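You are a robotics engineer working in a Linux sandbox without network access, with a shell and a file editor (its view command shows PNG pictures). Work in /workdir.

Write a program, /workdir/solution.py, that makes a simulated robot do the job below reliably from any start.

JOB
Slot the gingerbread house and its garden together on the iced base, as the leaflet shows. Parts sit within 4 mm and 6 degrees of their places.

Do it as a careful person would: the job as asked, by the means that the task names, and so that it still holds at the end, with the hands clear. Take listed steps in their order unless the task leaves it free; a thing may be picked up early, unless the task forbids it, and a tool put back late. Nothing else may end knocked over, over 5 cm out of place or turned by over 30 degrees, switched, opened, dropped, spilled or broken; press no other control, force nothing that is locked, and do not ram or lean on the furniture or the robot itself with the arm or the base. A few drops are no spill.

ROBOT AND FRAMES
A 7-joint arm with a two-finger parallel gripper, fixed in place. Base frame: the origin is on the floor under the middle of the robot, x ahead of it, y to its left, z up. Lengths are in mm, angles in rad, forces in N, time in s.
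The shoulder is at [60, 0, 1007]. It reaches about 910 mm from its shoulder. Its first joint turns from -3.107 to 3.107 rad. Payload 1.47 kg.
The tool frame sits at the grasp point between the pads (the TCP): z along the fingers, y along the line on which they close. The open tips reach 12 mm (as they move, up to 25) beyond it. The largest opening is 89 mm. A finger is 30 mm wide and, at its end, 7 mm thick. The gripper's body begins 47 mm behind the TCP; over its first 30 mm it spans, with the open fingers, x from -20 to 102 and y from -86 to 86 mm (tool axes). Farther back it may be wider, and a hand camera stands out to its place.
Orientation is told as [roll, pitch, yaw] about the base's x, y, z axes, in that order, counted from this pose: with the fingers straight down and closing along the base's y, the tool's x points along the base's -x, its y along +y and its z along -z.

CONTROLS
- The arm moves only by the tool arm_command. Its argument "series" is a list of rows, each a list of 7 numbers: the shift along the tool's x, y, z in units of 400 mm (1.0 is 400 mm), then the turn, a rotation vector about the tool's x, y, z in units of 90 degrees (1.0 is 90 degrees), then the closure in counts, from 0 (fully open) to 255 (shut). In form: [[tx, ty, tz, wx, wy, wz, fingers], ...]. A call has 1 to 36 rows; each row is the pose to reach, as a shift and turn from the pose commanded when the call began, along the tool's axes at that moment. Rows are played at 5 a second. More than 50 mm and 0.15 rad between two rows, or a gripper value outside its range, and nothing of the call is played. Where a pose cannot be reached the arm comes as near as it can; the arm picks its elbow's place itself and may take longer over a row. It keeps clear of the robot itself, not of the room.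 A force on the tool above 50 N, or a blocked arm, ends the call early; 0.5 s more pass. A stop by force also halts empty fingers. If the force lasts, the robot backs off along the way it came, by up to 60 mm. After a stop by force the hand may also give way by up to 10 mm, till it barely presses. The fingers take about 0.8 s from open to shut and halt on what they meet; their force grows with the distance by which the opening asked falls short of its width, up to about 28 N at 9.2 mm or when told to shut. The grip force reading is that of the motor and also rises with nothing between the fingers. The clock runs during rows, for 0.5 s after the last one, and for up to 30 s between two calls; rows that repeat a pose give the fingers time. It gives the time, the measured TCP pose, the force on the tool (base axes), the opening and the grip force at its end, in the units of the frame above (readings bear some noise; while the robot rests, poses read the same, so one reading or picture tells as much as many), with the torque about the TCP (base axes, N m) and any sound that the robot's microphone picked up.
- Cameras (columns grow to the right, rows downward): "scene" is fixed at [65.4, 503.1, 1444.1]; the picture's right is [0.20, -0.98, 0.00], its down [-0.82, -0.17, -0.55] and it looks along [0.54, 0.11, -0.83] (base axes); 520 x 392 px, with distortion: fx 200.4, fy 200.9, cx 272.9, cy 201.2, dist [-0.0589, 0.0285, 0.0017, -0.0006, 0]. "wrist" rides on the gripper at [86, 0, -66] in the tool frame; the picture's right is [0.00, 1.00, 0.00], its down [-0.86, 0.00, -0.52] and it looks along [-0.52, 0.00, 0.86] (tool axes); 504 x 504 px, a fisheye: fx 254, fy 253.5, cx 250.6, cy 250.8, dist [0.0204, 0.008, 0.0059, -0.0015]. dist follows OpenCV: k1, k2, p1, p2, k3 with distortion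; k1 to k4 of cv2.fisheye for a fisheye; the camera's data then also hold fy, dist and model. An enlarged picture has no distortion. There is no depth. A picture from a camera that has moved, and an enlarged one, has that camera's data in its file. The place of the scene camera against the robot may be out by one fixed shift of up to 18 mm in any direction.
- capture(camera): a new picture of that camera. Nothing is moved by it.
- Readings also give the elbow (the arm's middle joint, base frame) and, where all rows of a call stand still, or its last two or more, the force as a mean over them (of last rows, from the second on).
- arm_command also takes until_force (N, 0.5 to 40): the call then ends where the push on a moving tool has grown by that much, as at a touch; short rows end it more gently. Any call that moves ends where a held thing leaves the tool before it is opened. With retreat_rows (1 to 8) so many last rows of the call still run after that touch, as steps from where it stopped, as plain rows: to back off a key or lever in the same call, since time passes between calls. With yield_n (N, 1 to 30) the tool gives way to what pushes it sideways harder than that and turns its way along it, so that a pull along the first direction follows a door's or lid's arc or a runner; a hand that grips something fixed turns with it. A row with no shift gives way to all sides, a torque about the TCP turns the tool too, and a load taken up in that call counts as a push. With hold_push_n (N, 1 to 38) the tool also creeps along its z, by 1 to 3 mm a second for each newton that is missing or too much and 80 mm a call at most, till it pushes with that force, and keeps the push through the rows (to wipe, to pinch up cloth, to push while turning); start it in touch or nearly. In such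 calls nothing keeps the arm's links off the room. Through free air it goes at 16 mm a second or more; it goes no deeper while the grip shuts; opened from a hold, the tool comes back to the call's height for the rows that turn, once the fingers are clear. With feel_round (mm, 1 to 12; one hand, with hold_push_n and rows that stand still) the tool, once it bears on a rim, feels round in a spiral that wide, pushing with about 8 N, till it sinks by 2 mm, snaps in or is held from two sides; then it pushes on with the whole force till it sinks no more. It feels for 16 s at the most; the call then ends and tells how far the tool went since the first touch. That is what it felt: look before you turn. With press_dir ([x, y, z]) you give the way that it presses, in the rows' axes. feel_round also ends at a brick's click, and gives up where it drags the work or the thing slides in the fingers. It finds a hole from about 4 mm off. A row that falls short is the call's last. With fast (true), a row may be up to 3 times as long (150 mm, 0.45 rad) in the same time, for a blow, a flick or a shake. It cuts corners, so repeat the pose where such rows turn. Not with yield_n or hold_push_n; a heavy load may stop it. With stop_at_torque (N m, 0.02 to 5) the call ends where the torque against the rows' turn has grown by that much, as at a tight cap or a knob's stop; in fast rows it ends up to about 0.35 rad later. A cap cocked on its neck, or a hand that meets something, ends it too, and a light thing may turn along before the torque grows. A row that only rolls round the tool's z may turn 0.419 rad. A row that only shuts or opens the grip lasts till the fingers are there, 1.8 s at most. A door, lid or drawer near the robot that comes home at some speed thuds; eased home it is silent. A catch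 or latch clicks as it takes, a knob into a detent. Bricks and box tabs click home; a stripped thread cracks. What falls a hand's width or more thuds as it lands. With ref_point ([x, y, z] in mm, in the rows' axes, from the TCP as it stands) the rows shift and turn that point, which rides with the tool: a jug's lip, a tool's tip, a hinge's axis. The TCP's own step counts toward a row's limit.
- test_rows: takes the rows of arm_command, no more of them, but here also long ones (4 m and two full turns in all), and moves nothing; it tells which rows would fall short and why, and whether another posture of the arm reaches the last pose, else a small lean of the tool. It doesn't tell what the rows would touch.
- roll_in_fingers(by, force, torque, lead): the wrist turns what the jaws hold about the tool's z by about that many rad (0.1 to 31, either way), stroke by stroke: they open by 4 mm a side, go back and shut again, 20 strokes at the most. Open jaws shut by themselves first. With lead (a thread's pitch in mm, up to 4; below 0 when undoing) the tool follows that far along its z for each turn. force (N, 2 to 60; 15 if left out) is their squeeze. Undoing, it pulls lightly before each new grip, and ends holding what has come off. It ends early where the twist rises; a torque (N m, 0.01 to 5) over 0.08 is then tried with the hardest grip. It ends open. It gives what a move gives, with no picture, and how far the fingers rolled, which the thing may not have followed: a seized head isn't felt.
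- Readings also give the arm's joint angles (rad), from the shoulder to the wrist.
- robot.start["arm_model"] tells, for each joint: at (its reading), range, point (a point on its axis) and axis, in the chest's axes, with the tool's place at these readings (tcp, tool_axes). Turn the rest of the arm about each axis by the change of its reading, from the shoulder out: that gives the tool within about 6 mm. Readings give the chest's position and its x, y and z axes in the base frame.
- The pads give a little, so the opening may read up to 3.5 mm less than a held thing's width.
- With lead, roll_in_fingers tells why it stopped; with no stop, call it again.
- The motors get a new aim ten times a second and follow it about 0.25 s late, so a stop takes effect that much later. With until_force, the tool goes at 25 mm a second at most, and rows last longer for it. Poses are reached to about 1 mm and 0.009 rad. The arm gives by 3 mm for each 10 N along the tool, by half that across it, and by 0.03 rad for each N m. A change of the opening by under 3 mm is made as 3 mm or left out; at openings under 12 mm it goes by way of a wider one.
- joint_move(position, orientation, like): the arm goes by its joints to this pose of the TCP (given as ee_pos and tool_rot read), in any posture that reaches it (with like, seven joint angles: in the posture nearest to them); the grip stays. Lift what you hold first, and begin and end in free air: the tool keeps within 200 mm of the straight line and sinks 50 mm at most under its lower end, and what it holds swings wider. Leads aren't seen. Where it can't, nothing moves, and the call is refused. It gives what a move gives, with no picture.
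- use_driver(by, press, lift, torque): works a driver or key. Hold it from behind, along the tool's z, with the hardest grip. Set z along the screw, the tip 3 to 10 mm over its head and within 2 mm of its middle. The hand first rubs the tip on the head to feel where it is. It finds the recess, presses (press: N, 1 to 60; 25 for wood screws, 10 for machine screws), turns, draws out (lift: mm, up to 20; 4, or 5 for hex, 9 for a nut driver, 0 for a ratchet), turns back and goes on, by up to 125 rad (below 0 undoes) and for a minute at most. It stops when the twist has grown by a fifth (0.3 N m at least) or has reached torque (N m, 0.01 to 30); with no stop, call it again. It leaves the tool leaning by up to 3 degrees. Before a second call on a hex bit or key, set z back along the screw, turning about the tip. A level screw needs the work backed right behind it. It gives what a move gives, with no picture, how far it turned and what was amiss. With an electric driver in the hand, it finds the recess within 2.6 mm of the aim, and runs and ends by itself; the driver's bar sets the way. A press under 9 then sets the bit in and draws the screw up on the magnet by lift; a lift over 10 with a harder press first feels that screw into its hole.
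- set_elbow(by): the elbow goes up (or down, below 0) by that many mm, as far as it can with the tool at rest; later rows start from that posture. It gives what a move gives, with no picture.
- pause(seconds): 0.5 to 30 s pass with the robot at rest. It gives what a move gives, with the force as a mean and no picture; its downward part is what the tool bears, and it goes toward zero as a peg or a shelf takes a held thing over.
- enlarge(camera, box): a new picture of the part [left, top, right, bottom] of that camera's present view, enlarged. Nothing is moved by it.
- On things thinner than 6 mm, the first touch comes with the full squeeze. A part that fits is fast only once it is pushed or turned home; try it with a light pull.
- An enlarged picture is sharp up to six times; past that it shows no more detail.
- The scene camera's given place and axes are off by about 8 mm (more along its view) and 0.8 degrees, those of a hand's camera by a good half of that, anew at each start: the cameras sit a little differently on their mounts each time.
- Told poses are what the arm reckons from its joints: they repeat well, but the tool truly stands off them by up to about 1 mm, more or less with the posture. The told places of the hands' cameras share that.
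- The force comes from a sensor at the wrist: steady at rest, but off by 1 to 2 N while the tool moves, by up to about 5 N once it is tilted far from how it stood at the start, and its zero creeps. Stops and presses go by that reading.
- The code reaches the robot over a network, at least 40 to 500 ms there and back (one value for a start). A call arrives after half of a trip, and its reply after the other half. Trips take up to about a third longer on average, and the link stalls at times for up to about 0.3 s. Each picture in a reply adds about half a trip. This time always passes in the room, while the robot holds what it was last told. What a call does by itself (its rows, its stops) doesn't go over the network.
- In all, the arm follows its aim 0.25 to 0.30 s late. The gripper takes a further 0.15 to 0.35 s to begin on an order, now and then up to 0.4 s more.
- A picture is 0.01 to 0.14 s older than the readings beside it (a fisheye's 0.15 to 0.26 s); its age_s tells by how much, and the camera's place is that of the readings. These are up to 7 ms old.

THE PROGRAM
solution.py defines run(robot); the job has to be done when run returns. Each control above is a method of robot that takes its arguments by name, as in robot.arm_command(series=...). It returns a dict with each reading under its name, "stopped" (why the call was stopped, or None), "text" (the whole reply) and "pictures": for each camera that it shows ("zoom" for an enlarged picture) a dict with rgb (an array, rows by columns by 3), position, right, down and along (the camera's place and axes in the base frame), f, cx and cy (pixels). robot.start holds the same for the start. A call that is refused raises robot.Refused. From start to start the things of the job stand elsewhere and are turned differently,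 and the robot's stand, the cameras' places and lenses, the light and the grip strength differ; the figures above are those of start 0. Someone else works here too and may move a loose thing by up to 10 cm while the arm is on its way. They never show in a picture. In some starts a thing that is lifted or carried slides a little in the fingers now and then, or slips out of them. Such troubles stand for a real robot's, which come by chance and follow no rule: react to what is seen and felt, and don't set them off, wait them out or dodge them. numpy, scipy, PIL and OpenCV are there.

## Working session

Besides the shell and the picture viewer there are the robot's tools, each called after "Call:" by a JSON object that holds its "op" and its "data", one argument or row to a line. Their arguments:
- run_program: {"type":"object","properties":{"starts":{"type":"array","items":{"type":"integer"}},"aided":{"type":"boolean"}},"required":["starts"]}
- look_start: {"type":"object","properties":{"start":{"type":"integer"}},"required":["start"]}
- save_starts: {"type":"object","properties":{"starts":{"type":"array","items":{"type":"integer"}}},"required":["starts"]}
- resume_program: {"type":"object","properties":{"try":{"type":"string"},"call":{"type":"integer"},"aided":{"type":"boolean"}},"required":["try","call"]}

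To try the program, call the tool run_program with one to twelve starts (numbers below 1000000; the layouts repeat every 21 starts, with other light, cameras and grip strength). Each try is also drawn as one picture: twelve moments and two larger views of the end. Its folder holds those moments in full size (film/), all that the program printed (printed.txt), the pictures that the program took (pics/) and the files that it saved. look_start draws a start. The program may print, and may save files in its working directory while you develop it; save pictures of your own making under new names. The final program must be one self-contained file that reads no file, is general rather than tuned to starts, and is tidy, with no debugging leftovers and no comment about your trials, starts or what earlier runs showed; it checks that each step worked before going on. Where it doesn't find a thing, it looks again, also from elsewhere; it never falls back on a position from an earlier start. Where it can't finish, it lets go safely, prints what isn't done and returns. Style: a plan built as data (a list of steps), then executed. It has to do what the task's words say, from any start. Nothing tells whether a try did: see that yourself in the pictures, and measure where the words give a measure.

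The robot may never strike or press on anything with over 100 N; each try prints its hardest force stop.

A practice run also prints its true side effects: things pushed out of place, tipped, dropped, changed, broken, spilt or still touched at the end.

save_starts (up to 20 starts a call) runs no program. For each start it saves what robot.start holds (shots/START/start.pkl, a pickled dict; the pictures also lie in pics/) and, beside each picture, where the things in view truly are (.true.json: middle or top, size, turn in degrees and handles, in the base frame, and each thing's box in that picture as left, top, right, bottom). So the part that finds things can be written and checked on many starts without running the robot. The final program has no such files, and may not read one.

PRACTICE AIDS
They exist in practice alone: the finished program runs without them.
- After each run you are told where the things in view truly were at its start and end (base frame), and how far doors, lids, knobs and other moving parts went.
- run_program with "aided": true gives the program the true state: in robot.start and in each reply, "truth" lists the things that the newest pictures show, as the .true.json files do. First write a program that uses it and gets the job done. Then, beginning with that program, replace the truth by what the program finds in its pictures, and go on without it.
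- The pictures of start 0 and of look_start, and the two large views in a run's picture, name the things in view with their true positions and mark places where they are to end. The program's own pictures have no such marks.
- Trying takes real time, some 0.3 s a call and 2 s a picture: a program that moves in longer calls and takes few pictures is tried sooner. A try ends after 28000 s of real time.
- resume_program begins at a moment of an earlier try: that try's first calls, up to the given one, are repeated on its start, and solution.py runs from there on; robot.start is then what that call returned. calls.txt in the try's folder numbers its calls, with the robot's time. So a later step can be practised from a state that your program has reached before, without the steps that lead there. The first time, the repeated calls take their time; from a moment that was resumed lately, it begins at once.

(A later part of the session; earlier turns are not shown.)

```bash
cd /workdir; cat src/70_scene.py
```

```text
# ---------------------------------------------------------------------------------------------
# Looking, and getting about
# ---------------------------------------------------------------------------------------------

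class Eyes:
    """Takes the pictures."""

    def __init__(self, robot, arm):
        self.robot, self.arm, self.wide = robot, arm, robot.start["pictures"]
        self.told_mount = inverse(arm.pose) @ told_pose(self.wide["wrist"])
        self.cameras = {"wrist": Camera(self.told_mount), "scene": Camera(np.eye(4))}
        for name, camera in self.cameras.items():
            camera.gains = grey_gains(self.wide[name]["rgb"])

    def view(self, name, picture):
        carrier = Frame(self.arm.pose if name == "wrist" else told_pose(picture))
        shape = hand(round(self.arm.opening))[name == "scene"]
        return View(picture, self.cameras[name], carrier, Body("hand", shape, self.arm.pose))

    def look(self, name, points=None):
        """A view from that camera, enlarged round the points where they are in sight."""
        wide = self.view(name, self.wide[name])
        places = np.zeros((0, 2)) if points is None else wide.project(points)
        places = places[wide.shows(places, 0)]
        if len(places):
            size = int(np.clip(np.ptp(places, axis=0).max(), 84, 300))
            corner = np.clip((places.min(0) + places.max(0) - size) / 2, 0, (wide.width - size, wide.height - size))
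            left, top = corner.astype(int).tolist()
            picture = self.robot.enlarge(camera=name, box=[left, top, left + size, top + size])["pictures"]["zoom"]
        else:
            picture = self.robot.capture(camera=name)["pictures"][name]
        if name == "wrist":
            self.arm.sighted(told_pose(picture) @ inverse(self.told_mount))
        return self.view(name, picture)


def around(body, margin):
    """The corners of a box round the body."""
    return carry(body.pose, list(product(*zip(body.shape.low - margin, body.shape.high + margin))))


def side_in_sight(part, lenses, bodies):
    """How much of a part's side, or of the snowman's face, can be seen from each of the lenses' places."""
    points = carry(part.pose, part.shape.points[::len(part.shape.points) // 24 + 1])
    sights = unit(lenses[:, None] - points)
    rays = points[:, None] + sights[:, :, None] * np.arange(5, 125, 5)[:, None]
    size, facing = part.shape.high - part.shape.low, sights @ part.pose[:3, :2]
    seen = -2 * facing[..., 1] if part.kind is SNOWMEN else np.abs(facing) @ unit(size[1::-1])
    for body in bodies:
        if body is not part and body.shape.distance(carry(inverse(body.pose), points), 90).min() < 90:
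            seen *= body.shape.distance(carry(inverse(body.pose), rays), 1).min(-1) > 0
    return seen.mean(1)


class Mover:
    """Takes the hand, and what it holds, from place to place without touching anything."""

    ROOM = 16.0
    LENS = np.array([86.0, 0.0, -66.0])
    UNSEEN = (Body("loose things", TABLE, shift(z=TABLE_HEIGHT + 52)),)

    def __init__(self, arm, bodies):
        self.arm, self.kinematics, self.bodies = arm, arm.kinematics, bodies

    def room(self, poses, cap=ROOM, also=()):
        arm, poses = self.arm, np.reshape(poses, (-1, 4, 4))
        others = [body for body in self.bodies if not body.rides_on(arm.tool)] + list(also)
        moving = [(hand(round(arm.opening))[1], np.eye(4))]
        moving += [(body.shape, inverse(arm.pose) @ body.pose) for body in self.bodies if body.rides_on(arm.tool)]
        return np.min([clearance(shape, poses @ T, others, cap) for shape, T in moving], 0)

    def reaches(self, poses):
        return self.kinematics.postures(poses)[1].max() < np.inf

    def passable(self, poses, room):
        steps = np.array(steps_through(poses, 12, 0.08))
        return self.kinematics.stretch(steps).max() < 642 and self.room(steps, room + 0.1).min() >= room

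    def ways_out(self, T):
        """Poses in free air to which a straight move leads from the pose, with their distances, the nearest first."""
        room, outward = min(6, self.room(T)[0]) - 1, self.kinematics.outward(T[:3, 3])
        moves = np.array(list(product((0, 35, 70, 110, 160, 230), (0, 60, 140, -70))))
        distances = np.abs(moves) @ (1, 1.5)
        ways = np.array([shift(*(lift * Z - pull * outward)) @ T for lift, pull in moves])
        free = (self.kinematics.postures(ways)[1] < np.inf) & (self.room(ways, also=self.UNSEEN) >= self.ROOM)
        return [(distances[k], ways[k]) for k in np.argsort(distances) if free[k] and (
            distances[k] == 0 or self.kinematics.stretch(T) > 640 or self.passable([T, ways[k]], room))]

    def route(self, goal):
        """Poses that lead to the goal; none if no way is free."""
        arm = self.arm
        windings, (distance, angle) = arm.windings(goal, self.kinematics.postures(goal)[0][0]), apart(arm.pose, goal)
        if distance < 130 and angle < 0.5 and not windings:
            if self.passable([arm.pose, goal], min(6, *self.room([arm.pose, goal])) - 1.5):
                return [goal]
        pairs = product(self.ways_out(arm.pose), self.ways_out(goal))
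        for (_, out), (_, back) in sorted(pairs, key=lambda pair: pair[0][0] + pair[1][0]):
            sweep = arm.sweep(out, back, windings)
            if self.reaches(sweep[::2]) and self.passable(sweep, self.ROOM - 1):
                return sweep + [goal]
        return []

    def travel(self, goal):
        arm = self.arm
        if not self.reaches(goal):
            raise Trouble("a pose is out of reach")
        for attempt in range(3):
            if self.kinematics.swivel(arm.joints) > 0.35:
                arm.raise_elbow()
            if attempt == 2 or (arm.is_tangled() and (attempt or apart(arm.pose, goal)[0] > 130)):
                self.untangle()
            route = self.route(goal)
            if route and arm.follow(route):
                return
            if arm.stopped if route else not self.ways_out(goal):
                break
        raise Trouble("the arm didn't get through")

    def lookout(self, heading, lean):
        """The pose, high up, from which the hand camera looks over the table in that direction."""
        foot = shift(*self.kinematics.points[1, :2]) @ turn(Z, np.clip(heading, -2, 2))
        return foot @ shift(330 + 160 * lean, 0, TABLE_HEIGHT + 370) @ tool_turn(0, lean)

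    def untangle(self):
        """Goes by the joints, in short stages and along the clearest curve, into the usual posture high up."""
        arm, kinematics = self.arm, self.kinematics
        arm.follow([way for _, way in self.ways_out(arm.pose)[:1]])
        goal = kinematics.postures(self.lookout(bearing(kinematics.outward(arm.pose[:3, 3])), 0))[0][0]
        bulges = np.random.default_rng(0).normal(size=(120, 1, 7)) * np.linspace(0, 0.7, 120)[:, None, None]
        shares = np.linspace(0, 1, 17)[1:, None] ** 1.5
        curves = arm.joints + shares * (goal - arm.joints) + np.sin(np.pi * shares ** 0.7) * bulges
        curves = np.clip(curves, kinematics.low - 0.1, kinematics.high + 0.1)
        tools, points, _ = kinematics.forward(curves.reshape(-1, 7))
        inward = np.linalg.norm(np.stack([tools[:, :2, 3], points[:, 6, :2]]) - kinematics.points[1, :2], axis=2).min(0)
        danger = (ramp(-self.room(tools, 50), -50, 0) ** 2 + ramp(-inward, -260, -120) ** 2
                  + ramp(-points[:, 3, 2], -TABLE_HEIGHT - 220, -TABLE_HEIGHT - 80) ** 2)
        best = np.argmin(danger.reshape(len(curves), -1).sum(1) + 0.1 * np.linalg.norm(bulges[:, 0], axis=1))
        for k, (T, joints) in enumerate(zip(tools.reshape(len(curves), -1, 4, 4)[best], curves[best]), 1):
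            if k == len(shares) or np.abs(joints - arm.joints).max() > 0.3:
                if not arm.jump(T, joints) and arm.stopped:
                    break

    def vantages(self, point, distances, part=None):
        """Goes to one pose after another from which the hand camera sees the point, each from a new side.

        With a part, it prefers poses that show the part's side.
        """
        outward, used = bearing(self.kinematics.outward(point)), []
        leans = [(0, 0), (40, 0), (55, 0)] + [(25, towards) for towards in range(0, 360, 60)]
        turns = np.array([tool_turn(outward + yaw * DEG, lean * DEG, outward + towards * DEG)
                          for yaw in range(-140, 141, 35) for lean, towards in leans])
        sights = unit([(-0.18, 0, 1)] + ([(-0.3, -0.8, 1), (-0.3, 0.8, 1)] if part else []))

        def angles(A, B):
            return np.arccos(np.clip((np.einsum("kij,ij->k", A[:, :3, :3], B[:3, :3]) - 1) / 2, -1, 1))

        for distance in distances:
            poses = np.concatenate([shift(*point) @ turns @ shift(*-self.LENS - distance * sight) for sight in sights])
            lenses = carry_many(poses, self.LENS[None])[:, 0]
            costs = self.kinematics.postures(poses)[1] + 0.5 * leaning(poses) + 0.3 * angles(poses, self.arm.pose)
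            for T, lens in used:
                same_side = unit(lenses - point) @ unit(lens - point)
                costs += 2 * ramp(-angles(poses, T), -1.6, 0) + 3 * ramp(same_side, 0.8, 1)
            if part:
                costs -= 7 * side_in_sight(part, lenses, self.bodies)
            costs[self.room(poses, 30) < 30] = np.inf
            for k in np.argsort(costs)[:min(6, np.isfinite(costs).sum())]:
                try:
                    self.travel(poses[k])
                except Trouble:
                    continue
                used.append((poses[k], lenses[k]))
                yield
                break

    def overview(self, heading, lean):
        T = self.lookout(heading, lean)
        if self.arm.pose[2, 3] < TABLE_HEIGHT + 340 or not self.arm.jump(T, self.kinematics.postures(T)[0][0]):
            self.travel(T)


# ---------------------------------------------------------------------------------------------
# Keeping track of where things are
# ---------------------------------------------------------------------------------------------

# Each board's shape, its marks while nothing has been taken from it, and those that last.
BOARDS = {"base": (BASE, BASE_MARKS, BASE_MARKS), "rack": (RACK, FULL_RACK_MARKS, RACK_MARKS),
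          "tray": (TRAY, FULL_TRAY_MARKS, TRAY_MARKS)}
ON_TABLE = freedom((5, 5, 0.03), (0.03, 0.03, 1.5))
JUST_MEASURED = freedom((1.5, 1.5, 0.03), (0.03, 0.03, 0.4))
UNDER_HAND = freedom((5, 5, 1), (0.15, 0.15, 1.5))
ARM_ERROR = freedom(0.5, 0.12)


class Scene:
    """Finds the things on the table and measures them."""

    def __init__(self, eyes, mover):
        self.eyes, self.mover, self.bodies = eyes, mover, mover.bodies
        self.table = Body("table", TABLE, shift(z=TABLE_HEIGHT))
        self.boards = {name: Body(name, shape, np.eye(4)) for name, (shape, *_) in BOARDS.items()}
        self.base, self.leaflet = self.boards["base"], Body("leaflet", LEAFLET, np.eye(4))
        self.parts = [Part(step, step.stock, self.boards[step.board]) if step.board else Part(step, np.eye(4))
                      for step in PLAN]
        self.bodies.append(self.table)
        self.surveyed = False

    def load(self, board):
        return [board] + [part for part in self.parts if part.parent is board]

    def know(self, *bodies):
        self.bodies += [body for body in bodies if body not in self.bodies]

    def forget(self, body):
        self.bodies[:] = [other for other in self.bodies if other is not body]

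    def fit(self, views, bodies, free, reach, priors=None):
        """A fit in which boards lie level on the table, and the fixed camera may be a little off."""
        height, fixed = self.table.position[2], self.eyes.cameras["scene"]
        level = {board: spot(*board.position[:2], height - board.shape.low[2], bearing(board.pose[:, 0]))
                 for board in self.boards.values() if board in free}
        if any(view.camera is fixed for view in views):
            free = {fixed: freedom(1.5, 0.02)} | free
        return Fit(views, bodies, free, self.bodies, reach, level | (priors or {}))

    def look_over(self, turns, lean=25):
        """Wide views of the table from high up, round the direction of the base."""
        heading, views = bearing(self.mover.kinematics.outward(self.base.position)), []
        for angle in turns:
            with suppress(Trouble):
                self.mover.overview(heading + angle * DEG, lean * DEG)
            views.append(self.eyes.look("wrist"))
        return views

    def survey(self):
        """Finds the boards and the leaflet, and calibrates both cameras on them."""
        eyes, height = self.eyes, self.table.position[2]
        first = [eyes.view(name, picture) for name, picture in eyes.wide.items()]
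        self.base.local = max((vote([view], BASE_MARKS, height) for view in first), key=lambda found: found[0])[1]
        views = self.look_over((0,), 50) + self.look_over((40, 0, -40))
        stock = [board for board in self.boards.values() if board is not self.base]
        self.sketch([self.base] + stock, views)
        self.find_board(self.base, self.calibrate)
        self.sketch(stock, views)
        for board in stock:
            self.find_board(board, self.measure_board)
        self.calibrate_fixed_camera()
        self.surveyed = True
        return views

    def sketch(self, boards, views):
        """Finds about where these boards and the leaflet are."""
        for board in boards:
            self.guess_board(board, views)
            self.know(*self.load(board))
        self.leaflet.local = vote(views, LEAFLET_MARKS, self.table.position[2], 100, 6)[1]
        self.forget(self.leaflet)
        if clearance(LEAFLET, self.leaflet.pose, self.boards.values(), 5)[0] > -5:
            self.know(self.leaflet)

    def guess_board(self, board, views):
        _, at_first, lasting = BOARDS[board.name]
        pattern, near = (lasting, board.pose) if self.surveyed else (at_first, None)
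        board.local = vote(views, pattern, self.table.position[2], near=near)[1] @ shift(z=BOARD)

    def find_board(self, board, measure):
        """Measures a board where it should be; if it isn't there, looks for it, farther round each time."""
        last = board.local
        for turns in ((), (0, 40, -40), (80, 20, -20, -80), (120, 60, -60, -120)):
            if turns:
                self.guess_board(board, self.look_over(turns))
            if measure(board):
                return
            board.local = last
        raise Trouble(f"the {board.name} isn't to be seen")

    def calibrate(self, base):
        """Measures the base from several sides, and with it the hand camera's mount and colour cast.

        Each view by itself tells where the base is from the camera. That gives the start for a fit to all.
        """
        camera, told, sightings = self.eyes.cameras["wrist"], self.eyes.told_mount, {}
        for _ in self.mover.vantages(base.position, (320, 220, 220, 220, 260, 260)):
            view, last = self.eyes.look("wrist", carry(base.pose, BASE.points)), base.local
< truncated lines 285-316 >
..., 25)) for board in self.boards.values()]
        self.balance(views[0])
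        for view in views:
            view.balance()
        seen, guessed = vote(views[:1], BASE_MARKS, self.table.position[2])
        offset = self.base.position - guessed[:3, 3] - BOARD * Z
        if seen > 0.5 and np.linalg.norm(offset) < 50:
            camera.local = shift(*(offset @ views[0].pose[:3, :3]))
        bodies = [body for board in self.boards.values() for body in self.load(board)]
        self.fit(views, bodies, {camera: freedom(15, 1)}, 14, {camera: np.eye(4)})

    def measure_board(self, board):
        """Measures a board and what stands on it from above. Tells whether it is there."""
        for _ in self.mover.vantages(carry(board.pose, board.shape.centre), (320, 260)):
            view = self.eyes.look("wrist", around(board, 20))
            fit = self.fit([view], self.load(board), {board: freedom((10, 10, 1.5), (0.15, 0.15, 3))}, 16)
            found, shares = np.array([fit.support(body) for body in self.load(board)]).T
            if (found[0] > 80 and shares[0] > 0.65) or found.sum() > 0.5 * (found / (shares + 1e-9)).sum() + 20:
                return True
        return False

    def misfits(self, board):
        """The parts on a board that a look from above doesn't show as they should be."""
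        for _ in self.mover.vantages(carry(board.pose, board.shape.centre), (300,)):
            fit = self.fit([self.eyes.look("wrist", around(board, 20))], self.load(board), {board: ON_TABLE}, 8)
            return [part for part in self.load(board)[1:] if fit.support(part)[1] < 0.5]
        return []

    def measure(self, part, closely):
        """Measures a part where it should be, or from afar its board. Tells whether it is there."""
        board = part.parent
        view = self.eyes.look("wrist", around(part, 90 if board and not closely else 30))
        if not board:
            part.put(part.pose, Frame(shift(*part.middle)))
            fit = self.fit([view], [part], {part.parent: ON_TABLE}, 6 if closely else 10)
        elif closely:
            fit = self.fit([view], self.load(board), {part: part.kind.play, board: JUST_MEASURED}, 3.5)
        else:
            fit = self.fit([view], self.load(board), {board: ON_TABLE}, 10)
        found = fit.finds(part) or (board and not closely and fit.finds(board))
        if not found:
            fit.undo()
        part.put(part.pose, board)
        return found

    def measure_held(self, part, place, wary):
        """Measures how the part lies in the fingers, and the board under it. Tells whether the board is there.

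        The hand camera judges heights poorly. So the part is taken to sit as deep in the fingers as it
        did, unless a wary look with both cameras shows plainly that it has slid.
        """
        board, goal, hold = place.parent, Body("", part.shape, place.goal()), part.parent
        near = [body for body in self.load(board)[1:] if np.linalg.norm(body.position - goal.position) < 110]
        view = self.eyes.look("wrist", np.r_[around(part, 8), around(goal, 20)])

        def fitted(views, slid, reach):
            free = {board: UNDER_HAND, hold: hold.play(slid)} | {body: freedom(0.5, 0.3) for body in near}
            fit = self.fit(views, [board, part] + near, free, reach, {hold: hold.likeliest()})
            found = any(fit.finds(body) for body in [board] + near)
            fit.undo(near if found else free)
            return fit, found

        if wary and hold.flat:
            fit, _ = fitted([view, self.eyes.look("scene", around(goal, 70))], True, 8)
            slip = between(fit.before[hold], hold.local)
            if not (fit.finds(part) and (hold.felt or slip[2] < -4 or abs(slip[4]) > 2.3 * DEG)):
                hold.local = fit.before[hold]
        fit, found = fitted([view], False, 5)
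        if part.kind is CANES and hold.flat:
            self.count_stripes(view, part, fit.before[hold])
        hold.measured |= found
        return found

    def count_stripes(self, view, cane, before):
        """Finds the tilt of a held cane. Its stripes look alike, so the fit starts from several."""
        hold, results = cane.parent, []
        start = before @ shift(y=between(before, hold.local)[1])
        for angle in (0, 3, -3, 6, -6):
            hold.local = start @ turn(Y, angle * DEG)
            fit = self.fit([view], [cane], {hold: freedom((1.5, 0.05, 0.02), (0.15, 3, 0.15))}, 2.5, {hold: start})
            results.append((fit.support(cane)[0] * (1 - 0.01 * abs(angle)), hold.local))
        hold.local = max(results, key=lambda result: result[0])[1]

    def examine(self, part, from_here=False):
        """Tells whether a part is about where it should be, and measures it."""
        if part.kind is not SNOWMEN:
            return bool(self.look_round(part, from_here))
        for _ in range(3):
            views = self.look_round(part)
            if not views:
                return False
            before = part.pose
            if not self.find_nose(part, views):
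                part.local = part.local @ turn(Z, 120 * DEG)
            if apart(before, part.pose)[1] < 25 * DEG:
                break
        return True

    def align(self, views, point):
        """Brings views into agreement by the board that is nearest to the point, if they show it."""
        board = min(self.boards.values(), key=lambda body: body.shape.distance(carry(inverse(body.pose), [point]), 500))
        fit = self.fit(views, [board], {board: ON_TABLE} | {view.carrier: ARM_ERROR for view in views}, 4)
        fit.undo([board] if fit.finds(board) else None)

    def look_round(self, part, from_here=False):
        """Measures a part from two sides. Returns the views, if they show it."""
        points, board = around(part, 25 if part.parent else 35), part.parent
        views = [self.eyes.look("wrist", points)] if from_here else []
        for _ in self.mover.vantages(points.mean(0), [200] * (2 - len(views)), part):
            views.append(self.eyes.look("wrist", points))
        if not views:
            return []
        free = {part: part.kind.misfit if board else freedom(3, 5)}
        if board:
            free |= {board: ON_TABLE} | {view.carrier: ARM_ERROR for view in views}
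        else:
            self.align(views, part.middle)
        believed, best, found = part.local, 0.0, {}
        for k, upset in enumerate(AS_IS + part.kind.upsets):
            part.local = believed @ upset
            fit = self.fit(views, self.load(board) if board else [part], free, 6)
            share = fit.support(part)[1] - 0.15 * (k > 0)
            if fit.finds(part) and share > max(best, 0.4) and not (board and fit.doubts(part)):
                best, found = share, {frame: frame.local for frame in free}
            fit.undo()
            if best > 0.65:
                break
        for frame, local in ({part: believed} | found).items():
            frame.local = local
        if found and not board:
            self.lay_level(part)
        return views if found else []

    def relief(self):
        """The height of the table, or of a board, in each cell of the map, and whether a slot is there."""
        height, boards = self.table.position[2], self.boards.values()
        low, high = (np.array([board.shape.distance(carry(inverse(board.pose), plane(height + z))) < 0
                               for board in boards]) for z in (4, 16))
        relief = np.max([np.where(cells, board.position[2], height) for cells, board in zip(low, boards)], 0)
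        return relief, maximum_filter((low & ~high).any(0), 3)

    def lay_level(self, part):
        """Takes a part that is seen all but at rest on the table or on a board to lie just so."""
        up, middle = part.level_side(), part.middle
        if up is not None:
            T = stood(part.shape, turn(np.cross(up, Z), 1) @ pose(part.pose[:3, :3]))
            ground = [self.table] + list(self.boards.values())
            for floor in [body.position[2] for body in ground]:
                there = shift(*middle[:2], floor) @ T
                if abs(carry(there, part.shape.centre)[2] - middle[2]) < 3:
                    if abs(clearance(part.shape, there, ground, 1)[0]) < 0.5:
                        return part.put(there)

    def find(self, part, views=()):
        """Searches for a part that isn't where it should be. Tells whether it is found."""
        self.forget(part)
        tried = []
        for point in self.hunches(part, views):
            if sum(np.linalg.norm(point - other) < 30 for other in tried) < 2:
                tried.append(point)
                if self.identify(part, point):
                    return True
        return False

    def hunches(self, part, views):
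        """Where to look for a part: wherever something stands out, and on the boards.

        With no views to start from, the part was seen before, and the search spreads from there.
        """
        height, last = self.table.position[2] + 28, None if views else part.middle[:2]
        if not views:
            yield np.r_[last, height]
        for turns in ((0, 40, -40), (20, -20, -65, 65), (0, 45, 90, -45, -90)):
            points = list(self.oddities(views or self.look_over(turns), height)[:4])
            points += [np.r_[carry(board.pose, board.shape.centre)[:2], height] for board in self.boards.values()]
            yield from points if last is None else sorted(points, key=lambda point: np.linalg.norm(point[:2] - last))
            views = ()

    def oddities(self, views, height):
        """Points within reach where the views show something unknown on the table, the plainest first."""
        known, cells = [body for body in self.bodies if body is not self.table], plane(height)
        busy, seen = sum(corners_and_curves(view, view.cover(known + [view.hand], 4) | view.cover(
            [body for body in known if body is self.leaflet], 20), height) for view in views)
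        reach = np.linalg.norm((cells - self.mover.kinematics.points[1])[..., :2], axis=-1)
        score = busy / (seen + 1) * (reach > 250) * (reach < 950)
        for body in known:
            if body.parent is None:
                margin = 28 if body is self.leaflet else 8
                score *= body.shape.distance(carry(inverse(body.pose), cells - 18 * Z), 30) > margin
        peaks = (score == maximum_filter(score, 19)) & (score > 0.03)
        return cells[peaks][np.argsort(-score[peaks])]

    def identify(self, part, point):
        """Looks from several sides whether the part is near the point, and measures how it lies.

        Where something like it shows, but not how it lies, it looks again, at that thing's side. Those
        views tell more, so less of the outline has to fit.
        """
        views, close = [], part.shape.radius + 55
        for count, radius, least in ((3, 140, 0.55), (2, close, 0.5), (2, close, 0.44)):
            area = point + np.c_[np.r_[circle(radius), circle(radius / 2)], np.zeros(48)]
            vantages = self.mover.vantages(point, [240] * count, part if views else None)
            views = views[-2:] + [self.eyes.look("wrist", area) for _ in vantages]
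            if len(views) < 2:
                return False
            self.align(views, point)
            likely, fits = self.recognise(part, point, views, least)
            if fits:
                self.know(part)
                if part.kind is SNOWMEN:
                    self.find_nose(part, views)
                if self.examine(part):
                    return True
                self.forget(part)
            if not (likely or fits):
                return False
            point = part.middle
        return False

    def recognise(self, part, point, views, least):
        """Tells whether the views show something like the part, and whether so much of its outline fits.

        If either is so, it puts the part there.
        """
        known = [body for body in self.bodies if body is not self.table]
        ghost, middle = Body(part.name, part.shape, np.eye(4)), shift(*part.shape.centre)

        def tried(T, reach=4):
            ghost.put(T, Frame(T @ middle))
            fit = Fit(views, [ghost], {ghost.parent: freedom(4, 6)}, self.bodies + [ghost], reach)
            found, share = fit.support(ghost)
            if part.kind is CANES:
                share = min(share, 1.6 * fit.support(ghost, top=40)[1])
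            gap = clearance(part.shape, ghost.pose, self.bodies, 10)[0]
            adrift = max(ramp(gap, 2.5, 8), ramp(-gap, 2, 4))
            points = carry(ghost.pose, part.shape.points)
            found *= all(np.mean(body.shape.distance(carry(inverse(body.pose), points)) < 1) < 0.6
                         for body in known if isinstance(body, Part))
            found *= np.linalg.norm(ghost.position[:2] - self.mover.kinematics.points[1, :2]) < 950
            enough = found > 30 and share > (0.44 if found > 250 else least)
            return found * share ** 2 * (1 - 0.8 * adrift), enough, ghost.pose

        def best(results):
            return max(results, key=lambda result: result[0])

        sheets = [Sheet(view, part.shape, point, known) for view in views]
        step = part.step
        homes = [self.base.pose @ step.place] + ([self.boards[step.board].pose @ step.stock] if step.board else [])
        poses = np.array(likely_poses(sheets, part.kind, point, homes, *self.relief()) + [part.pose])
        agreement = sum(sheet.agreement(poses) for sheet in sheets)
        first = best(map(tried, poses))
        alike = first[2] @ part.kind.lookalikes
        alike = alike[np.argsort(-sum(sheet.agreement(alike) for sheet in sheets))[:24]]
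        result = best([first, *map(tried, alike)])
        _, fits, T = result if result[1] else best([result] + [tried(T, 0.12 * part.shape.radius + 3) for T in poses])
        likely = agreement.max() > 0.3
        if fits or likely:
            part.put(T if fits else poses[agreement.argmax()])
        return likely, fits

    def find_nose(self, snowman, views):
        """Turns the snowman about his axis to where the views show his nose. Tells whether they do."""
        angles, nose = np.arange(0, 360, 1.5) * DEG, np.array([(0, -y, 38) for y in (12.2, 13.2, 14.2)])
        points = carry_many(snowman.pose @ np.array([turn(Z, angle) for angle in angles]), nose)
        score = np.zeros(len(angles))
        for view in views:
            depth, _ = view.trace(points[:, 1], [Body("", Shape(*SNOWMAN.solids[:-1]), snowman.pose)])
            clear = depth > np.linalg.norm(points[:, 1] - view.pose[:3, 3], axis=1)
            score += clear * likeness(ORANGE, view.sample(view.project(points))).mean(1)
        score = gaussian_filter1d(score, 2.5, mode="wrap")
        if score.max() > 0.25:
            snowman.local = snowman.local @ turn(Z, angles[score.argmax()])
        return score.max() > 0.25
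```

```bash
cd /workdir; cat src/20_shapes.py; cat dev/hooks.py; cat dev/x81.py; cat dev/roofstats.py; cat dev/t82.py
```

```text
# ---------------------------------------------------------------------------------------------
# The kit, and the hand
# ---------------------------------------------------------------------------------------------

BROWN, CHOCOLATE, DARK_GREEN, LIGHT_GREEN, RED, WHITE, MINT, ORANGE, PINK, INK, PLAIN = range(11)
BLACK = CHOCOLATE

THICK = 6.0
TAB = 13.0
PLAY = 1.2
BOARD = 20.0
DEPTH = 9.0
STOCK_DEPTH = 11.0
SLOPE = 40 * DEG
UPRIGHT = turn(X, np.pi / 2)
SIDEWAYS = pose(np.c_[Y, Z, X])


def plate(colour, half):
    """A flat part that stands on the origin, along x."""
    return Shape(prism(colour, mirrored(half), -THICK / 2, THICK / 2, frame=UPRIGHT))


def slot(length, x, y):
    return rectangle(length + 1.6, THICK + PLAY, x, y)


def slot_across(length, x, y):
    return rectangle(THICK + PLAY, length + 1.6, x, y)


def iced_base():
    holes = [slot(30, 0, -12), circle(12.25, -112, 70), slot(120, 0, 0), slot(120, 0, 80)]
    for side in (-1, 1):
        holes += [slot_across(112, 45 * side, 40), slot(70, 78 * side, -94), circle(4.5, 34 * side, -58),
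                  slot(30, 102 * side, -35), slot_across(30, 102 * side, -35)]
    return Shape(prism(WHITE, rectangle(268, 218, corner=15), -DEPTH, 0, holes, spacing=2, rims_only=True),
                 prism(PLAIN, rectangle(280, 230), -BOARD - 1, -DEPTH, spacing=5),
                 *(prism(BROWN, circle(8, 0, -32 - 21 * k), -0.5, 0.3) for k in range(4)))


def parts_rack():
    holes = [slot(30, 0, -235)] + [slot(length, side * x, y) for side in (-1, 1) for length, x, y in (
        (120, 66, 0), (112, 66, -60), (30, 34, -120), (30, 100, -120), (70, 66, -180))]
    outline = rectangle(272, 300, 0, -115, 12)
    return Shape(prism(WHITE, outline, -STOCK_DEPTH, 0, holes, spacing=3, rims_only=True),
                 prism(PLAIN, outline, -BOARD, -STOCK_DEPTH, spacing=8))


def chocolate_door():
    def arch(radius, foot):
        return np.r_[[(radius, foot)], circle(radius, 0, 34, 9, 0, np.pi), [(-radius, foot)]]

    outline, icing = np.r_[[(13.8, 0)], arch(15, 1.2), [(-13.8, 0)]], np.r_[arch(11.8, 11), arch(10.2, 11)[::-1]]
    return Shape(prism(CHOCOLATE, outline, -THICK / 2, THICK / 2, frame=UPRIGHT),
                 *(prism(WHITE, icing, y, y + 0.5, frame=UPRIGHT) for y in (-3.1, 2.6)), gloss=0.3, clarity=0.8)


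def candy_cane():
    shaft = [(3.7, z) for z in np.linspace(0, 52, 14)]
    solids = [lathe(PLAIN, shaft[::13], sides=16)]
    solids += [lathe(RED, shaft[k:k + 2], sides=16, spacing=1.1) for k in range(1, 13, 2)]
    crook = np.r_[circle(9, 9, 52, 8, np.pi, 0), [(18, 48)]]
    for colour, start, end in zip([RED, WHITE] * 4, crook, crook[1:]):
        frame = shift(start[0], 0, start[1]) @ turn(Y, np.arctan2(*(end - start)))
        solids.append(lathe(colour, [(4, 0), (4, np.linalg.norm(end - start))], frame, 16, 1.1))
    return Shape(*solids, clarity=0.55)


def sugar_snowman():
    return Shape(
        lathe(WHITE, [(11.5, 0), (11.5, 10), (14, 12.5), (15, 16.5), (14.2, 21.5), (12, 26), (9.5, 29)]),
        lathe(RED, [(10.2, 29), (10.8, 30.5), (10.2, 32)]),
        lathe(WHITE, [(9, 32), (10.6, 35), (11, 38), (10.4, 41.5), (8.5, 45)]),
        lathe(CHOCOLATE, [(11.7, 45), (11.7, 47)]),
        lathe(CHOCOLATE, [(7, 47), (7, 57)]),
        lathe(ORANGE, [(1.3, 10), (1.3, 15)], shift(z=38) @ UPRIGHT, 12, 0.7), gloss=0.7)


TREE = [(15, 0), (15, 12), (27, 12), (16.7, 31), (22.7, 31), (12.3, 49), (17.4, 49)]
WALL = plate(BROWN, [(56, 0), (56, 62), (45, 62), (43.6, 59), (43.6, 31), (36.4, 31), (36.4, 59), (35, 62)])
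GABLE = plate(BROWN, [(40, 0), (41.4, 3), (41.4, 32), (48.6, 32), (48.6, 3), (50, 0), (60, 0), (60, 58), (40.2, 74.6),
                      (45.3, 80.6), (46, 83.9), (38.3, 90.3), (35, 89.2), (30.2, 83), (0, 108.3)])
FENCE = plate(BROWN, [(33.8, 0), (35, 1.2), (35, 29.6), (28, 36.4), (21, 29.5), (14, 36.4), (7, 29.5), (0, 36.4)])
DARK_TREE = plate(DARK_GREEN, TREE + [(6.7, 66), (5, 66), (3.6, 63), (3.6, 33)])
LIGHT_TREE = plate(LIGHT_GREEN, [(3.6, 34.6), (3.6, 3), (5, 0)] + TREE + [(0, 76)])
ROOF = Shape(prism(BROWN, rectangle(90, 124), 0, THICK, [rectangle(16, 8.4, 0, y) for y in (-40, 40)]),
             lathe(RED, [(9, 6), (9, 16), (7.5, 20.5), (4.5, 23), (0.5, 24)]))
CHIMNEY = Shape(prism(BROWN, mirrored([(0, 11.5), (14.8, 0), (14.8, 38)]), -13, 13, frame=UPRIGHT),
                prism(WHITE, rectangle(31.4, 27.2, corner=1.5), 38, 40))
DOOR = chocolate_door()
CANE = candy_cane()
SNOWMAN = sugar_snowman()
BASE = iced_base()
RACK = parts_rack()
TRAY = Shape(prism(MINT, rectangle(271, 300, 0, -68, 12), -BOARD, 0, [circle(4.5, x, -113) for x in (-95.7, -35.7)],
                   spacing=3, rims_only=True))
LEANING = turn(X, 60 * DEG)
LEAFLET = Shape(prism(PLAIN, rectangle(430, 305, 0, 150), -4, 4, frame=LEANING, spacing=4),
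                prism(PLAIN, rectangle(430, 150, 0, 75), 0, 3, spacing=8))
TABLE = Shape(prism(PLAIN, rectangle(3000, 3000), -40, 0, spacing=3000))
WRIST = (prism(BLACK, mirrored([(22, -45), (26, -52), (38, -110), (38, -165)]), -54, 54, frame=UPRIGHT, spacing=3),
         prism(BLACK, rectangle(24, 30, -47), -125, -82, spacing=3),
         lathe(BLACK, [(46, -300), (46, -165)], spacing=6))
HAND_CAMERA = prism(BLACK, [(30, -135), (30, -100), (74, -66), (100, -62), (111, -75), (111, -110)], -18, 18,
                    frame=UPRIGHT, spacing=3)


def fingertip(opening):
    return np.interp(opening, [22, 47, 70, 89], [25, 23.5, 19, 12])


@lru_cache(maxsize=10)
def hand(opening):
    """The gripper and the wrist in the tool frame, without and with the hand camera."""
    pad, tip = opening / 2, fingertip(opening)
    knuckle = np.interp(opening, [0, 22, 47, 89], [53, 62, 73, 86])
    solids = list(WRIST)
    for side in (-1, 1):
        links = [(pad + 1, tip - 40), (pad + 16, tip - 38), (pad + 22, tip - 44), (knuckle - 6, tip - 62),
                 (knuckle, tip - 68), (knuckle, tip - 80), (pad + 1, tip - 80)]
        solids += [prism(BLACK, rectangle(30, 7, 0, side * (pad + 3.5)), tip - 40, tip, spacing=3),
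                   prism(BLACK, rectangle(20, 7, 0, side * (pad + 10.5)), tip - 45, tip - 8, spacing=3),
                   prism(BLACK, np.multiply(links, (side, 1)), -18, 18, frame=SIDEWAYS, spacing=3)]
    return Shape(*solids), Shape(*solids, HAND_CAMERA)




# ---- development hooks ----
import pickle, traceback, time as _time
np.set_printoptions(precision=2, suppress=True, linewidth=200)
DEV = dict(n=0, t=0.0, truth={}, log=open('dev.log', 'w'))
def LOG(*a):
    print('%6.1f' % DEV['t'], *a, file=DEV['log'], flush=True)
def dg(s): return np.r_[s[:3], s[3:] / DEG]
def _draw(view, outlines):
    im = np.ascontiguousarray(view.picture['rgb'][..., ::-1]).copy()
    for o in outlines:
        if o.view is not view: continue
        u = view.project(carry(o.body.pose, o.points)); m = o.matched()
        for p, g in zip(u, m):
            cv2.circle(im, tuple(np.clip(np.round(p * 4), -9999, 9999).astype(int).tolist()), 4, (255, 255, 0) if g > .3 else (255, 0, 255), -1, cv2.LINE_AA, 2)
    return cv2.resize(im, (504, 504 * im.shape[0] // im.shape[1]))
_fit = Fit.__init__
def _fit2(self, views, bodies, free, scenery, reach, priors=None):
    before = {f: f.local for f in free}; t0 = _time.process_time()
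    DEV['n'] += 1
    _fit(self, views, bodies, free, scenery, reach, priors)
    ims = [_draw(v, self.outlines) for v in views[:4]]; h = max(i.shape[0] for i in ims)
    cv2.imwrite('fit%03d.jpg' % DEV['n'], np.hstack([np.pad(i, ((0, h - i.shape[0]), (0, 0), (0, 0))) for i in ims]), [1, 88])
    sup = ' '.join('%s %d/%.2f' % (b.name.replace(' ', '_'), *self.support(b)) for b in bodies if self.support(b)[0] > 0 or b in free or b.parent in free and type(b.parent) is Hold)
    LOG('  fit%03d' % DEV['n'], '%.1fs' % (_time.process_time() - t0), sup[:230])
    for f in list(free)[:3]:
        LOG('       ', getattr(f, 'name', type(f).__name__), dg(between(before[f], f.local)), ('IH %s' % dg(between(f.first, f.local))) if type(f) is Hold else '')
Fit.__init__ = _fit2
_vote = vote
def vote(views, pattern, *a, **k):
    s, T = _vote(views, pattern, *a, **k); LOG('  vote', len(views), len(pattern), '%.2f' % s, T[:2, 3], '%.0f' % (bearing(T[:, 0]) / DEG)); return s, T
_take = Arm.take
def _take2(self, reply, aim=None):
    DEV['t'] = reply['t']; DEV['reply'] = reply; _take(self, reply, aim)
    if self.stopped: LOG('  STOP', str(self.stopped)[:70], reply['ft_force'], 'w', self.opening)
    elif aim is not None and apart(aim, self.pose)[0] > 3: LOG('  SHORT', dg(between(aim, self.pose)), self.joints, reply['text'][-150:].replace('\n', ' '))
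Arm.take = _take2
_choose = choose_transfer
def choose_transfer(k, part, *a):
    t0 = _time.process_time(); tr = _choose(k, part, *a)
    LOG('  grip', None if tr is None else (tr.grip[:3, 3].round(), tr.grip[:3, 0].round(1), 'lean %.0f %.0f cost %.1f' % (lean_of(part.pose @ tr.grip) / DEG, lean_of(tr.place.goal() @ tr.grip) / DEG, tr.cost), 'w', tr.width, 'to', carry(inverse(DEV['B'].base.pose), tr.place.position).round()), '%.1fs' % (_time.process_time() - t0)); return tr
def _wrap(cls, name, after=None):
    f = getattr(cls, name)
    def g(self, *a, **k):
        r = f(self, *a, **k); after(self, a, k, r); return r
    setattr(cls, name, g)
def _held(arm):
    B = DEV['B']
    for p in B.scene.parts:
        if p.rides_on(arm.tool):
            return min((dg(between(B.base.pose @ p.step.place @ y, p.pose)) for y in p.kind.symmetries), key=lambda s: abs(s[3:]).max())
_wrap(Arm, 'follow', lambda s, a, k, r: k.get('until_force') and LOG('  guarded', r, _held(s), DEV['reply']['ft_force']))
_wrap(Arm, 'settle', lambda s, a, k, r: LOG('  settle', _held(s)))
_wrap(Arm, 'fingers', lambda s, a, k, r: s.grip_force > 1 and s.opening > 3 and LOG('  closed', s.opening, 'F', DEV['reply']['grip_force'], 'joints', s.joints))
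_wrap(Scene, 'measure_held', lambda s, a, k, r: LOG('  held', _held(s.mover.arm), 'IH', dg(between(a[0].parent.first, a[0].parent.local)).round(1), 'w', s.mover.arm.opening, _truth(a[0])))
_wrap(Scene, 'examine', lambda s, a, k, r: LOG('  examined', r, min((dg(between(s.base.pose @ a[0].step.place @ y, a[0].pose)) for y in a[0].kind.symmetries), key=lambda s: abs(s[3:]).max()).round(1), _truth(a[0])))
_wrap(Scene, 'oddities', lambda s, a, k, r: LOG('  oddities', np.round(r[:6]).tolist()))
_wrap(Scene, 'recognise', lambda s, a, k, r: LOG('  RECOGNISE', r, a[1].round(), a[0].middle.round(1), a[0].pose[2, :3], _truth(a[0])))
_wrap(Builder, 'way_up', lambda s, a, k, r: LOG('  way_up', r))
_wrap(Scene, 'find_nose', lambda s, a, k, r: LOG('  nose', r, a[0].position, a[0].pose[:3, 2], '%.1f' % (bearing(a[0].pose[:, 0]) / DEG)))
_wrap(Builder, 'drag', lambda s, a, k, r: LOG('  dragged, off goal', dg(between(a[1], a[0].pose))))
_wrap(Insertion, 'probe', lambda s, a, k, r: LOG('  PROBE', a[0], 'at', dg(s.error()), 'F', r[0], 'end %.1f' % s.far_end(*r)))
_route = Mover.route
def _route2(self, goal):
    t0 = _time.process_time(); r = _route(self, goal)
    if len(r) > 1: LOG('  route', (r[0][:3, 3] - self.arm.pose[:3, 3]).round(), (r[-2][:3, 3] - goal[:3, 3]).round(), '%.1fs' % (_time.process_time() - t0))
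    return r
Mover.route = _route2
_adv = Builder.advance
def _adv2(self, part):
    if DEV.get('cur') is not part:
        LOG('MOVE', part.name); DEV['cur'] = part
    if not part.rides_on(self.arm.tool): _dump(self)
    _adv(self, part)
    if self.sits(part): LOG('DONE', part.name, min((dg(between(self.base.pose @ part.step.place @ y, part.pose)) for y in part.kind.symmetries), key=lambda s: abs(s[3:]).max()), 'rounds', part.rounds)
Builder.advance = _adv2
_wrap(Insertion, 'sound', lambda s, a, k, r: LOG('  SOUNDED', r, 'IH', dg(between(s.hold.first, s.hold.local)).round(1)))
_wrap(Insertion, 'feel_down', lambda s, a, k, r: a[2][1] == 5 and LOG('  felt', r, '%.1f' % s.level()))
_wrap(Mover, 'untangle', lambda s, a, k, r: LOG('  UNTANGLED', s.arm.joints))
_wrap(Scene, 'misfits', lambda s, a, k, r: LOG('  misfits', a[0].name, [p.name for p in r]))
_wrap(Builder, 'inspect', lambda s, a, k, r: LOG('  inspected', a[0].name, s.sits(a[0])))
_wrap(Planner, 'slide', lambda s, a, k, r: LOG('  SLIDE plan', r and ((r.move @ a[0].pose[:3, :3]).round(), 'presses' if r.presses else 'pushes', 'lean %.0f' % (lean_of(a[0].pose @ r.grip) / DEG))))
_wrap(Builder, 'slide', lambda s, a, k, r: LOG('  SLID', a[0].middle.round(), 'vain', len(a[0].vain_slides)))
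_wrap(Arm, 'send', lambda s, a, k, r: k.get('hold_push_n') and LOG('  pushed', r, len(a[0]), s.pose[:3, 3], s.wrench[0]))
_trouble = Trouble.__init__
def _trouble2(self, *a):
    LOG('TROUBLE', *a); _trouble(self, *a)
Trouble.__init__ = _trouble2
_init = Builder.__init__
def _init2(self, robot): DEV['B'] = self; _init(self, robot)
Builder.__init__ = _init2
_run = run
def run(robot):
    try: _run(robot)
    except Exception as e:
        LOG(traceback.format_exc()); print('EXC', repr(e))
_elbow = Arm.raise_elbow
def _elbow2(self):
    q, t = self.joints, DEV['t']; _elbow(self); LOG('  elbow', q, self.joints, '%.1fs' % (DEV['t'] - t))
Arm.raise_elbow = _elbow2
_wrap(Arm, 'jump', lambda s, a, k, r: LOG('  jump', r, s.joints))
def pack(v): return dict(pic=v.picture, cam='wrist' if v.camera is DEV['B'].scene.eyes.cameras['wrist'] else 'scene', carrier=v.carrier.local, hand=v.hand.local, w=round(DEV['B'].arm.opening))
DEV['looks'] = []
def _look_after(s, a, k, v):
    B = DEV['B']
    DEV['looks'].append(dict(cam=a[0], carrier=v.carrier.local, hand=v.hand.local, w=round(s.arm.opening), t=DEV['t'], fit=DEV['n'] + 1, camlocal=v.camera.local, gains=v.camera.gains,
                             bodies=[(b.name, b.pose, getattr(b.parent, 'name', None if b.parent is None else 'held')) for b in B.scene.bodies]))
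    pickle.dump(DEV['looks'], open('looks.pkl', 'wb'))
_wrap(Eyes, 'look', _look_after)

def _truth(p):
    """the true middle in the part's believed frame, and true yaw and tilt"""
    c = carry(p.pose, p.shape.centre); key = p.name.split()[-1]
    ts = [x for x in DEV['truth'] if key in x['name'] and np.linalg.norm(np.array(x['centre']) - c) < 30]
    if not ts: return ''
    x = min(ts, key=lambda x: np.linalg.norm(np.array(x['centre']) - c))
    return 'TRUE %s yaw %.1f tilt %s' % (carry(inverse(p.pose), x['centre']).round(1) - p.shape.centre.round(1), (x['yaw'] - bearing(p.pose[:, 0]) / DEG + 90) % 180 - 90, x['tilt'])
class _Spy:
    def __init__(s, r): s.r = r
    def note(s, x): DEV['truth'] = x.get('truth', []) + [t for t in DEV['truth'] if DEV.get('tt') == DEV['t']]; DEV['tt'] = DEV['t']; return x
    def capture(s, **k): return s.note(s.r.capture(**k))
    def enlarge(s, **k): return s.note(s.r.enlarge(**k))
_wrap(Eyes, '__init__', lambda s, a, k, r: setattr(s, 'robot', _Spy(s.robot)))
_wrap(Scene, 'measure', lambda s, a, k, r: LOG('  measured', r, _truth(a[0])))

# ---- resuming ----
DEV['calls'] = 0; DEV['states'] = []
class _Robot:
    def __init__(s, r):
        s._r, s.start, s.Refused = r, dict(r.start), r.Refused
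        if 'STATE' in globals():
            s.start.update(STATE['start']); DEV['calls'] = STATE['call']
            s.start['pictures'] = {k: s.capture(camera=k)['pictures'][k] for k in ('scene', 'wrist')}
    def __getattr__(s, name):
        f = getattr(s._r, name)
        def g(**k):
            DEV['calls'] += 1; r = f(**k)
            if 'sound' in r['text'].lower() or 'hear' in r['text'].lower(): LOG('  SOUND', [l for l in r['text'].split('\n') if 'sound' in l.lower() or 'hear' in l.lower()])
            return r
        return g
_run2 = run
def run(robot): _run2(_Robot(robot))
def _dump(B):
    s = B.arm.robot.start
    DEV['states'].append(dict(t=DEV['t'], call=DEV['calls'], start={k: s[k] for k in ('arm_model', 'chest axes', 'chest position')},
        cams={k: (c.local, c.gains) for k, c in B.scene.eyes.cameras.items()},
        bodies=[(b.name, b.pose, getattr(b.parent, 'name', None)) for b in B.scene.bodies]))
    pickle.dump(DEV['states'], open('states.pkl', 'wb'))
def _restore(self):
    sc = self.scene; named = {b.name: b for b in sc.parts + list(sc.boards.values()) + [sc.table, sc.leaflet]}
    for k, (T, g) in STATE['cams'].items(): sc.eyes.cameras[k].local, sc.eyes.cameras[k].gains = T, g
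    for n, T, p in STATE['bodies']: named[n].put(T)
    for n, T, p in STATE['bodies']:
        named[n].put(T, named.get(p)); sc.know(named[n])
if 'STATE' in globals(): Builder.prepare = _restore

_wrap(Builder, 'work_off', lambda s, a, k, r: LOG('INSPECT'))
class _TimeUp(BaseException): pass
DEV["limit"] = 3600
_take3 = Arm.take
def _take4(self, reply, aim=None):
    _take3(self, reply, aim)
    if DEV['t'] > DEV['limit'] + (STATE['t'] if 'STATE' in globals() and 't' in STATE else 0): raise _TimeUp()
Arm.take = _take4
_run3 = run
def run(robot):
    try: _run3(robot)
    except _TimeUp: LOG('TIME UP'); print('TIME UP')
_run4 = run
def run(robot):
    import resource
    _run4(robot); LOG('PEAK MB', resource.getrusage(0).ru_maxrss // 1024)

DEV['limit'] = 1150
_adv81 = Builder.advance
def _adv81b(self, part):
    if part.kind is DARK_TREES: raise _TimeUp()
    _adv81(self, part)
Builder.advance = _adv81b
import glob,re,sys,numpy as np
rows=[]
for d in sorted(glob.glob('runs/%s_start*/dev.log'%(sys.argv[1] if len(sys.argv)>1 else '0[45]*'))):
    cur=None
    for l in open(d):
        m=re.match(r'\s*([\d.]+) MOVE (.*)',l)
        if m: cur=m[2] if 'roof' in m[2] else None; P=[]; H=[]; lean=''
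        if not cur: continue
        if ' grip (' in l and re.search(r'lean (\d+ \d+)',l): lean=re.search(r'lean (\d+ \d+)',l)[1]
        if 'closed' in l: P=[];H=[]
        if 'PROBE' in l: P.append([float(x) for x in re.search(r'at \[(.*?)\]',l)[1].split()]+[float(re.search(r'F \[(.*?)\]',l)[1].split()[2])])
        if ' held ' in l and 'IH' in l: H.append([float(x) for x in re.search(r'IH \[(.*?)\]',l)[1].split()])
        if 'examined' in l and P:
            v=[float(x) for x in re.search(r'\[(.*?)\]',l)[1].split()]
            rows.append((d[5:-8].replace('_start',' '),cur[0],lean,len(P),[(round(p[2],1),round(p[6],1)) for p in P][-5:],H[-1][3:],v)); P=[]
print(len(rows),'attempts',np.bincount([r[3] for r in rows]))
V=np.array([r[6] for r in rows if abs(r[6][0])<20]); print('examined mean',V.mean(0).round(2),'sd',V.std(0).round(2)); print('level',np.percentile([r[4][-1][0] for r in rows],[0,5,25,50,75,95,100]).round(1))
for r in rows:
    if r[3]>2 or r[4][-1][0]>1.5 or abs(np.array(r[6])).max()>2.0: print(*r)
exec(open('/workdir/dev/S.py').read())
def dg(s): return np.r_[s[:3], s[3:]/DEG]
def replay(ref, files, name, openings=28):
    L=looks(ref); done=float([l.split()[0] for l in open(f'/workdir/runs/{ref}/dev.log') if 'DONE '+name in l][0])
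    l=[l for l in L if l['t']<=done+.05 and l['cam']=='wrist'][-1]; B=lbodies(l)
    mount=inverse(l['carrier'])@told_pose(loadpic(l['file']))
    sc=Scene.__new__(Scene); sc.table=B['table']; sc.boards={n:B[n] for n in BOARDS}; sc.base=B['base']
    sc.parts=[Part(s,B[s.label].local,B[s.label].parent) for s in PLAN]
    sc.bodies=[sc.table]+list(sc.boards.values())+sc.parts
    part=[p for p in sc.parts if p.name==name][0]; part.put(part.home(sc.base),sc.base)
    cam=Camera(l['camlocal']); cam.gains=l['gains']; pics=[loadpic(f) for f in files] if files else [loadpic(k['file']) for k in L if k['t']<=done+.05][-2:]
    class E:
        cameras={'scene':None}
        def look(s,n,p):
            pic=pics.pop(0); T=told_pose(pic)@inverse(mount); return View(pic,cam,Frame(T),Body('hand',hand(openings)[0],T))
    class M:
        def vantages(s,p,d,part): yield from d
    sc.eyes,sc.mover=E(),M()
    fit=sc.fit
    def f(*a,**k):
        r=fit(*a,**k); V and print('     ',dg(between(part.home(sc.base),part.pose)).round(1),'%d %.2f'%r.support(part),r.doubts(part)); return r
    sc.fit=f
    r=sc.look_round(part); print(ref,name,bool(r),dg(between(part.home(sc.base),part.pose)).round(1),'error %.2f'%part.error(sc.base)); return part.error(sc.base)
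V=True
if __name__=='__main__':
    P=lambda s,*k:[glob.glob(f'/workdir/runs/055_start{s}/pics/{i}_*.png')[0] for i in k]
    replay('056_start179',P(179,433,437),'right roof panel')
    replay('056_start179',None,'right roof panel')
    ks=sorted(int(os.path.basename(f).split('_')[0]) for f in glob.glob('/workdir/runs/055_start174/pics/*.png'))
    for k in (361,432):
        i=ks.index(k); replay('056_start174',P(174,ks[i-1],k),'right roof panel')
```

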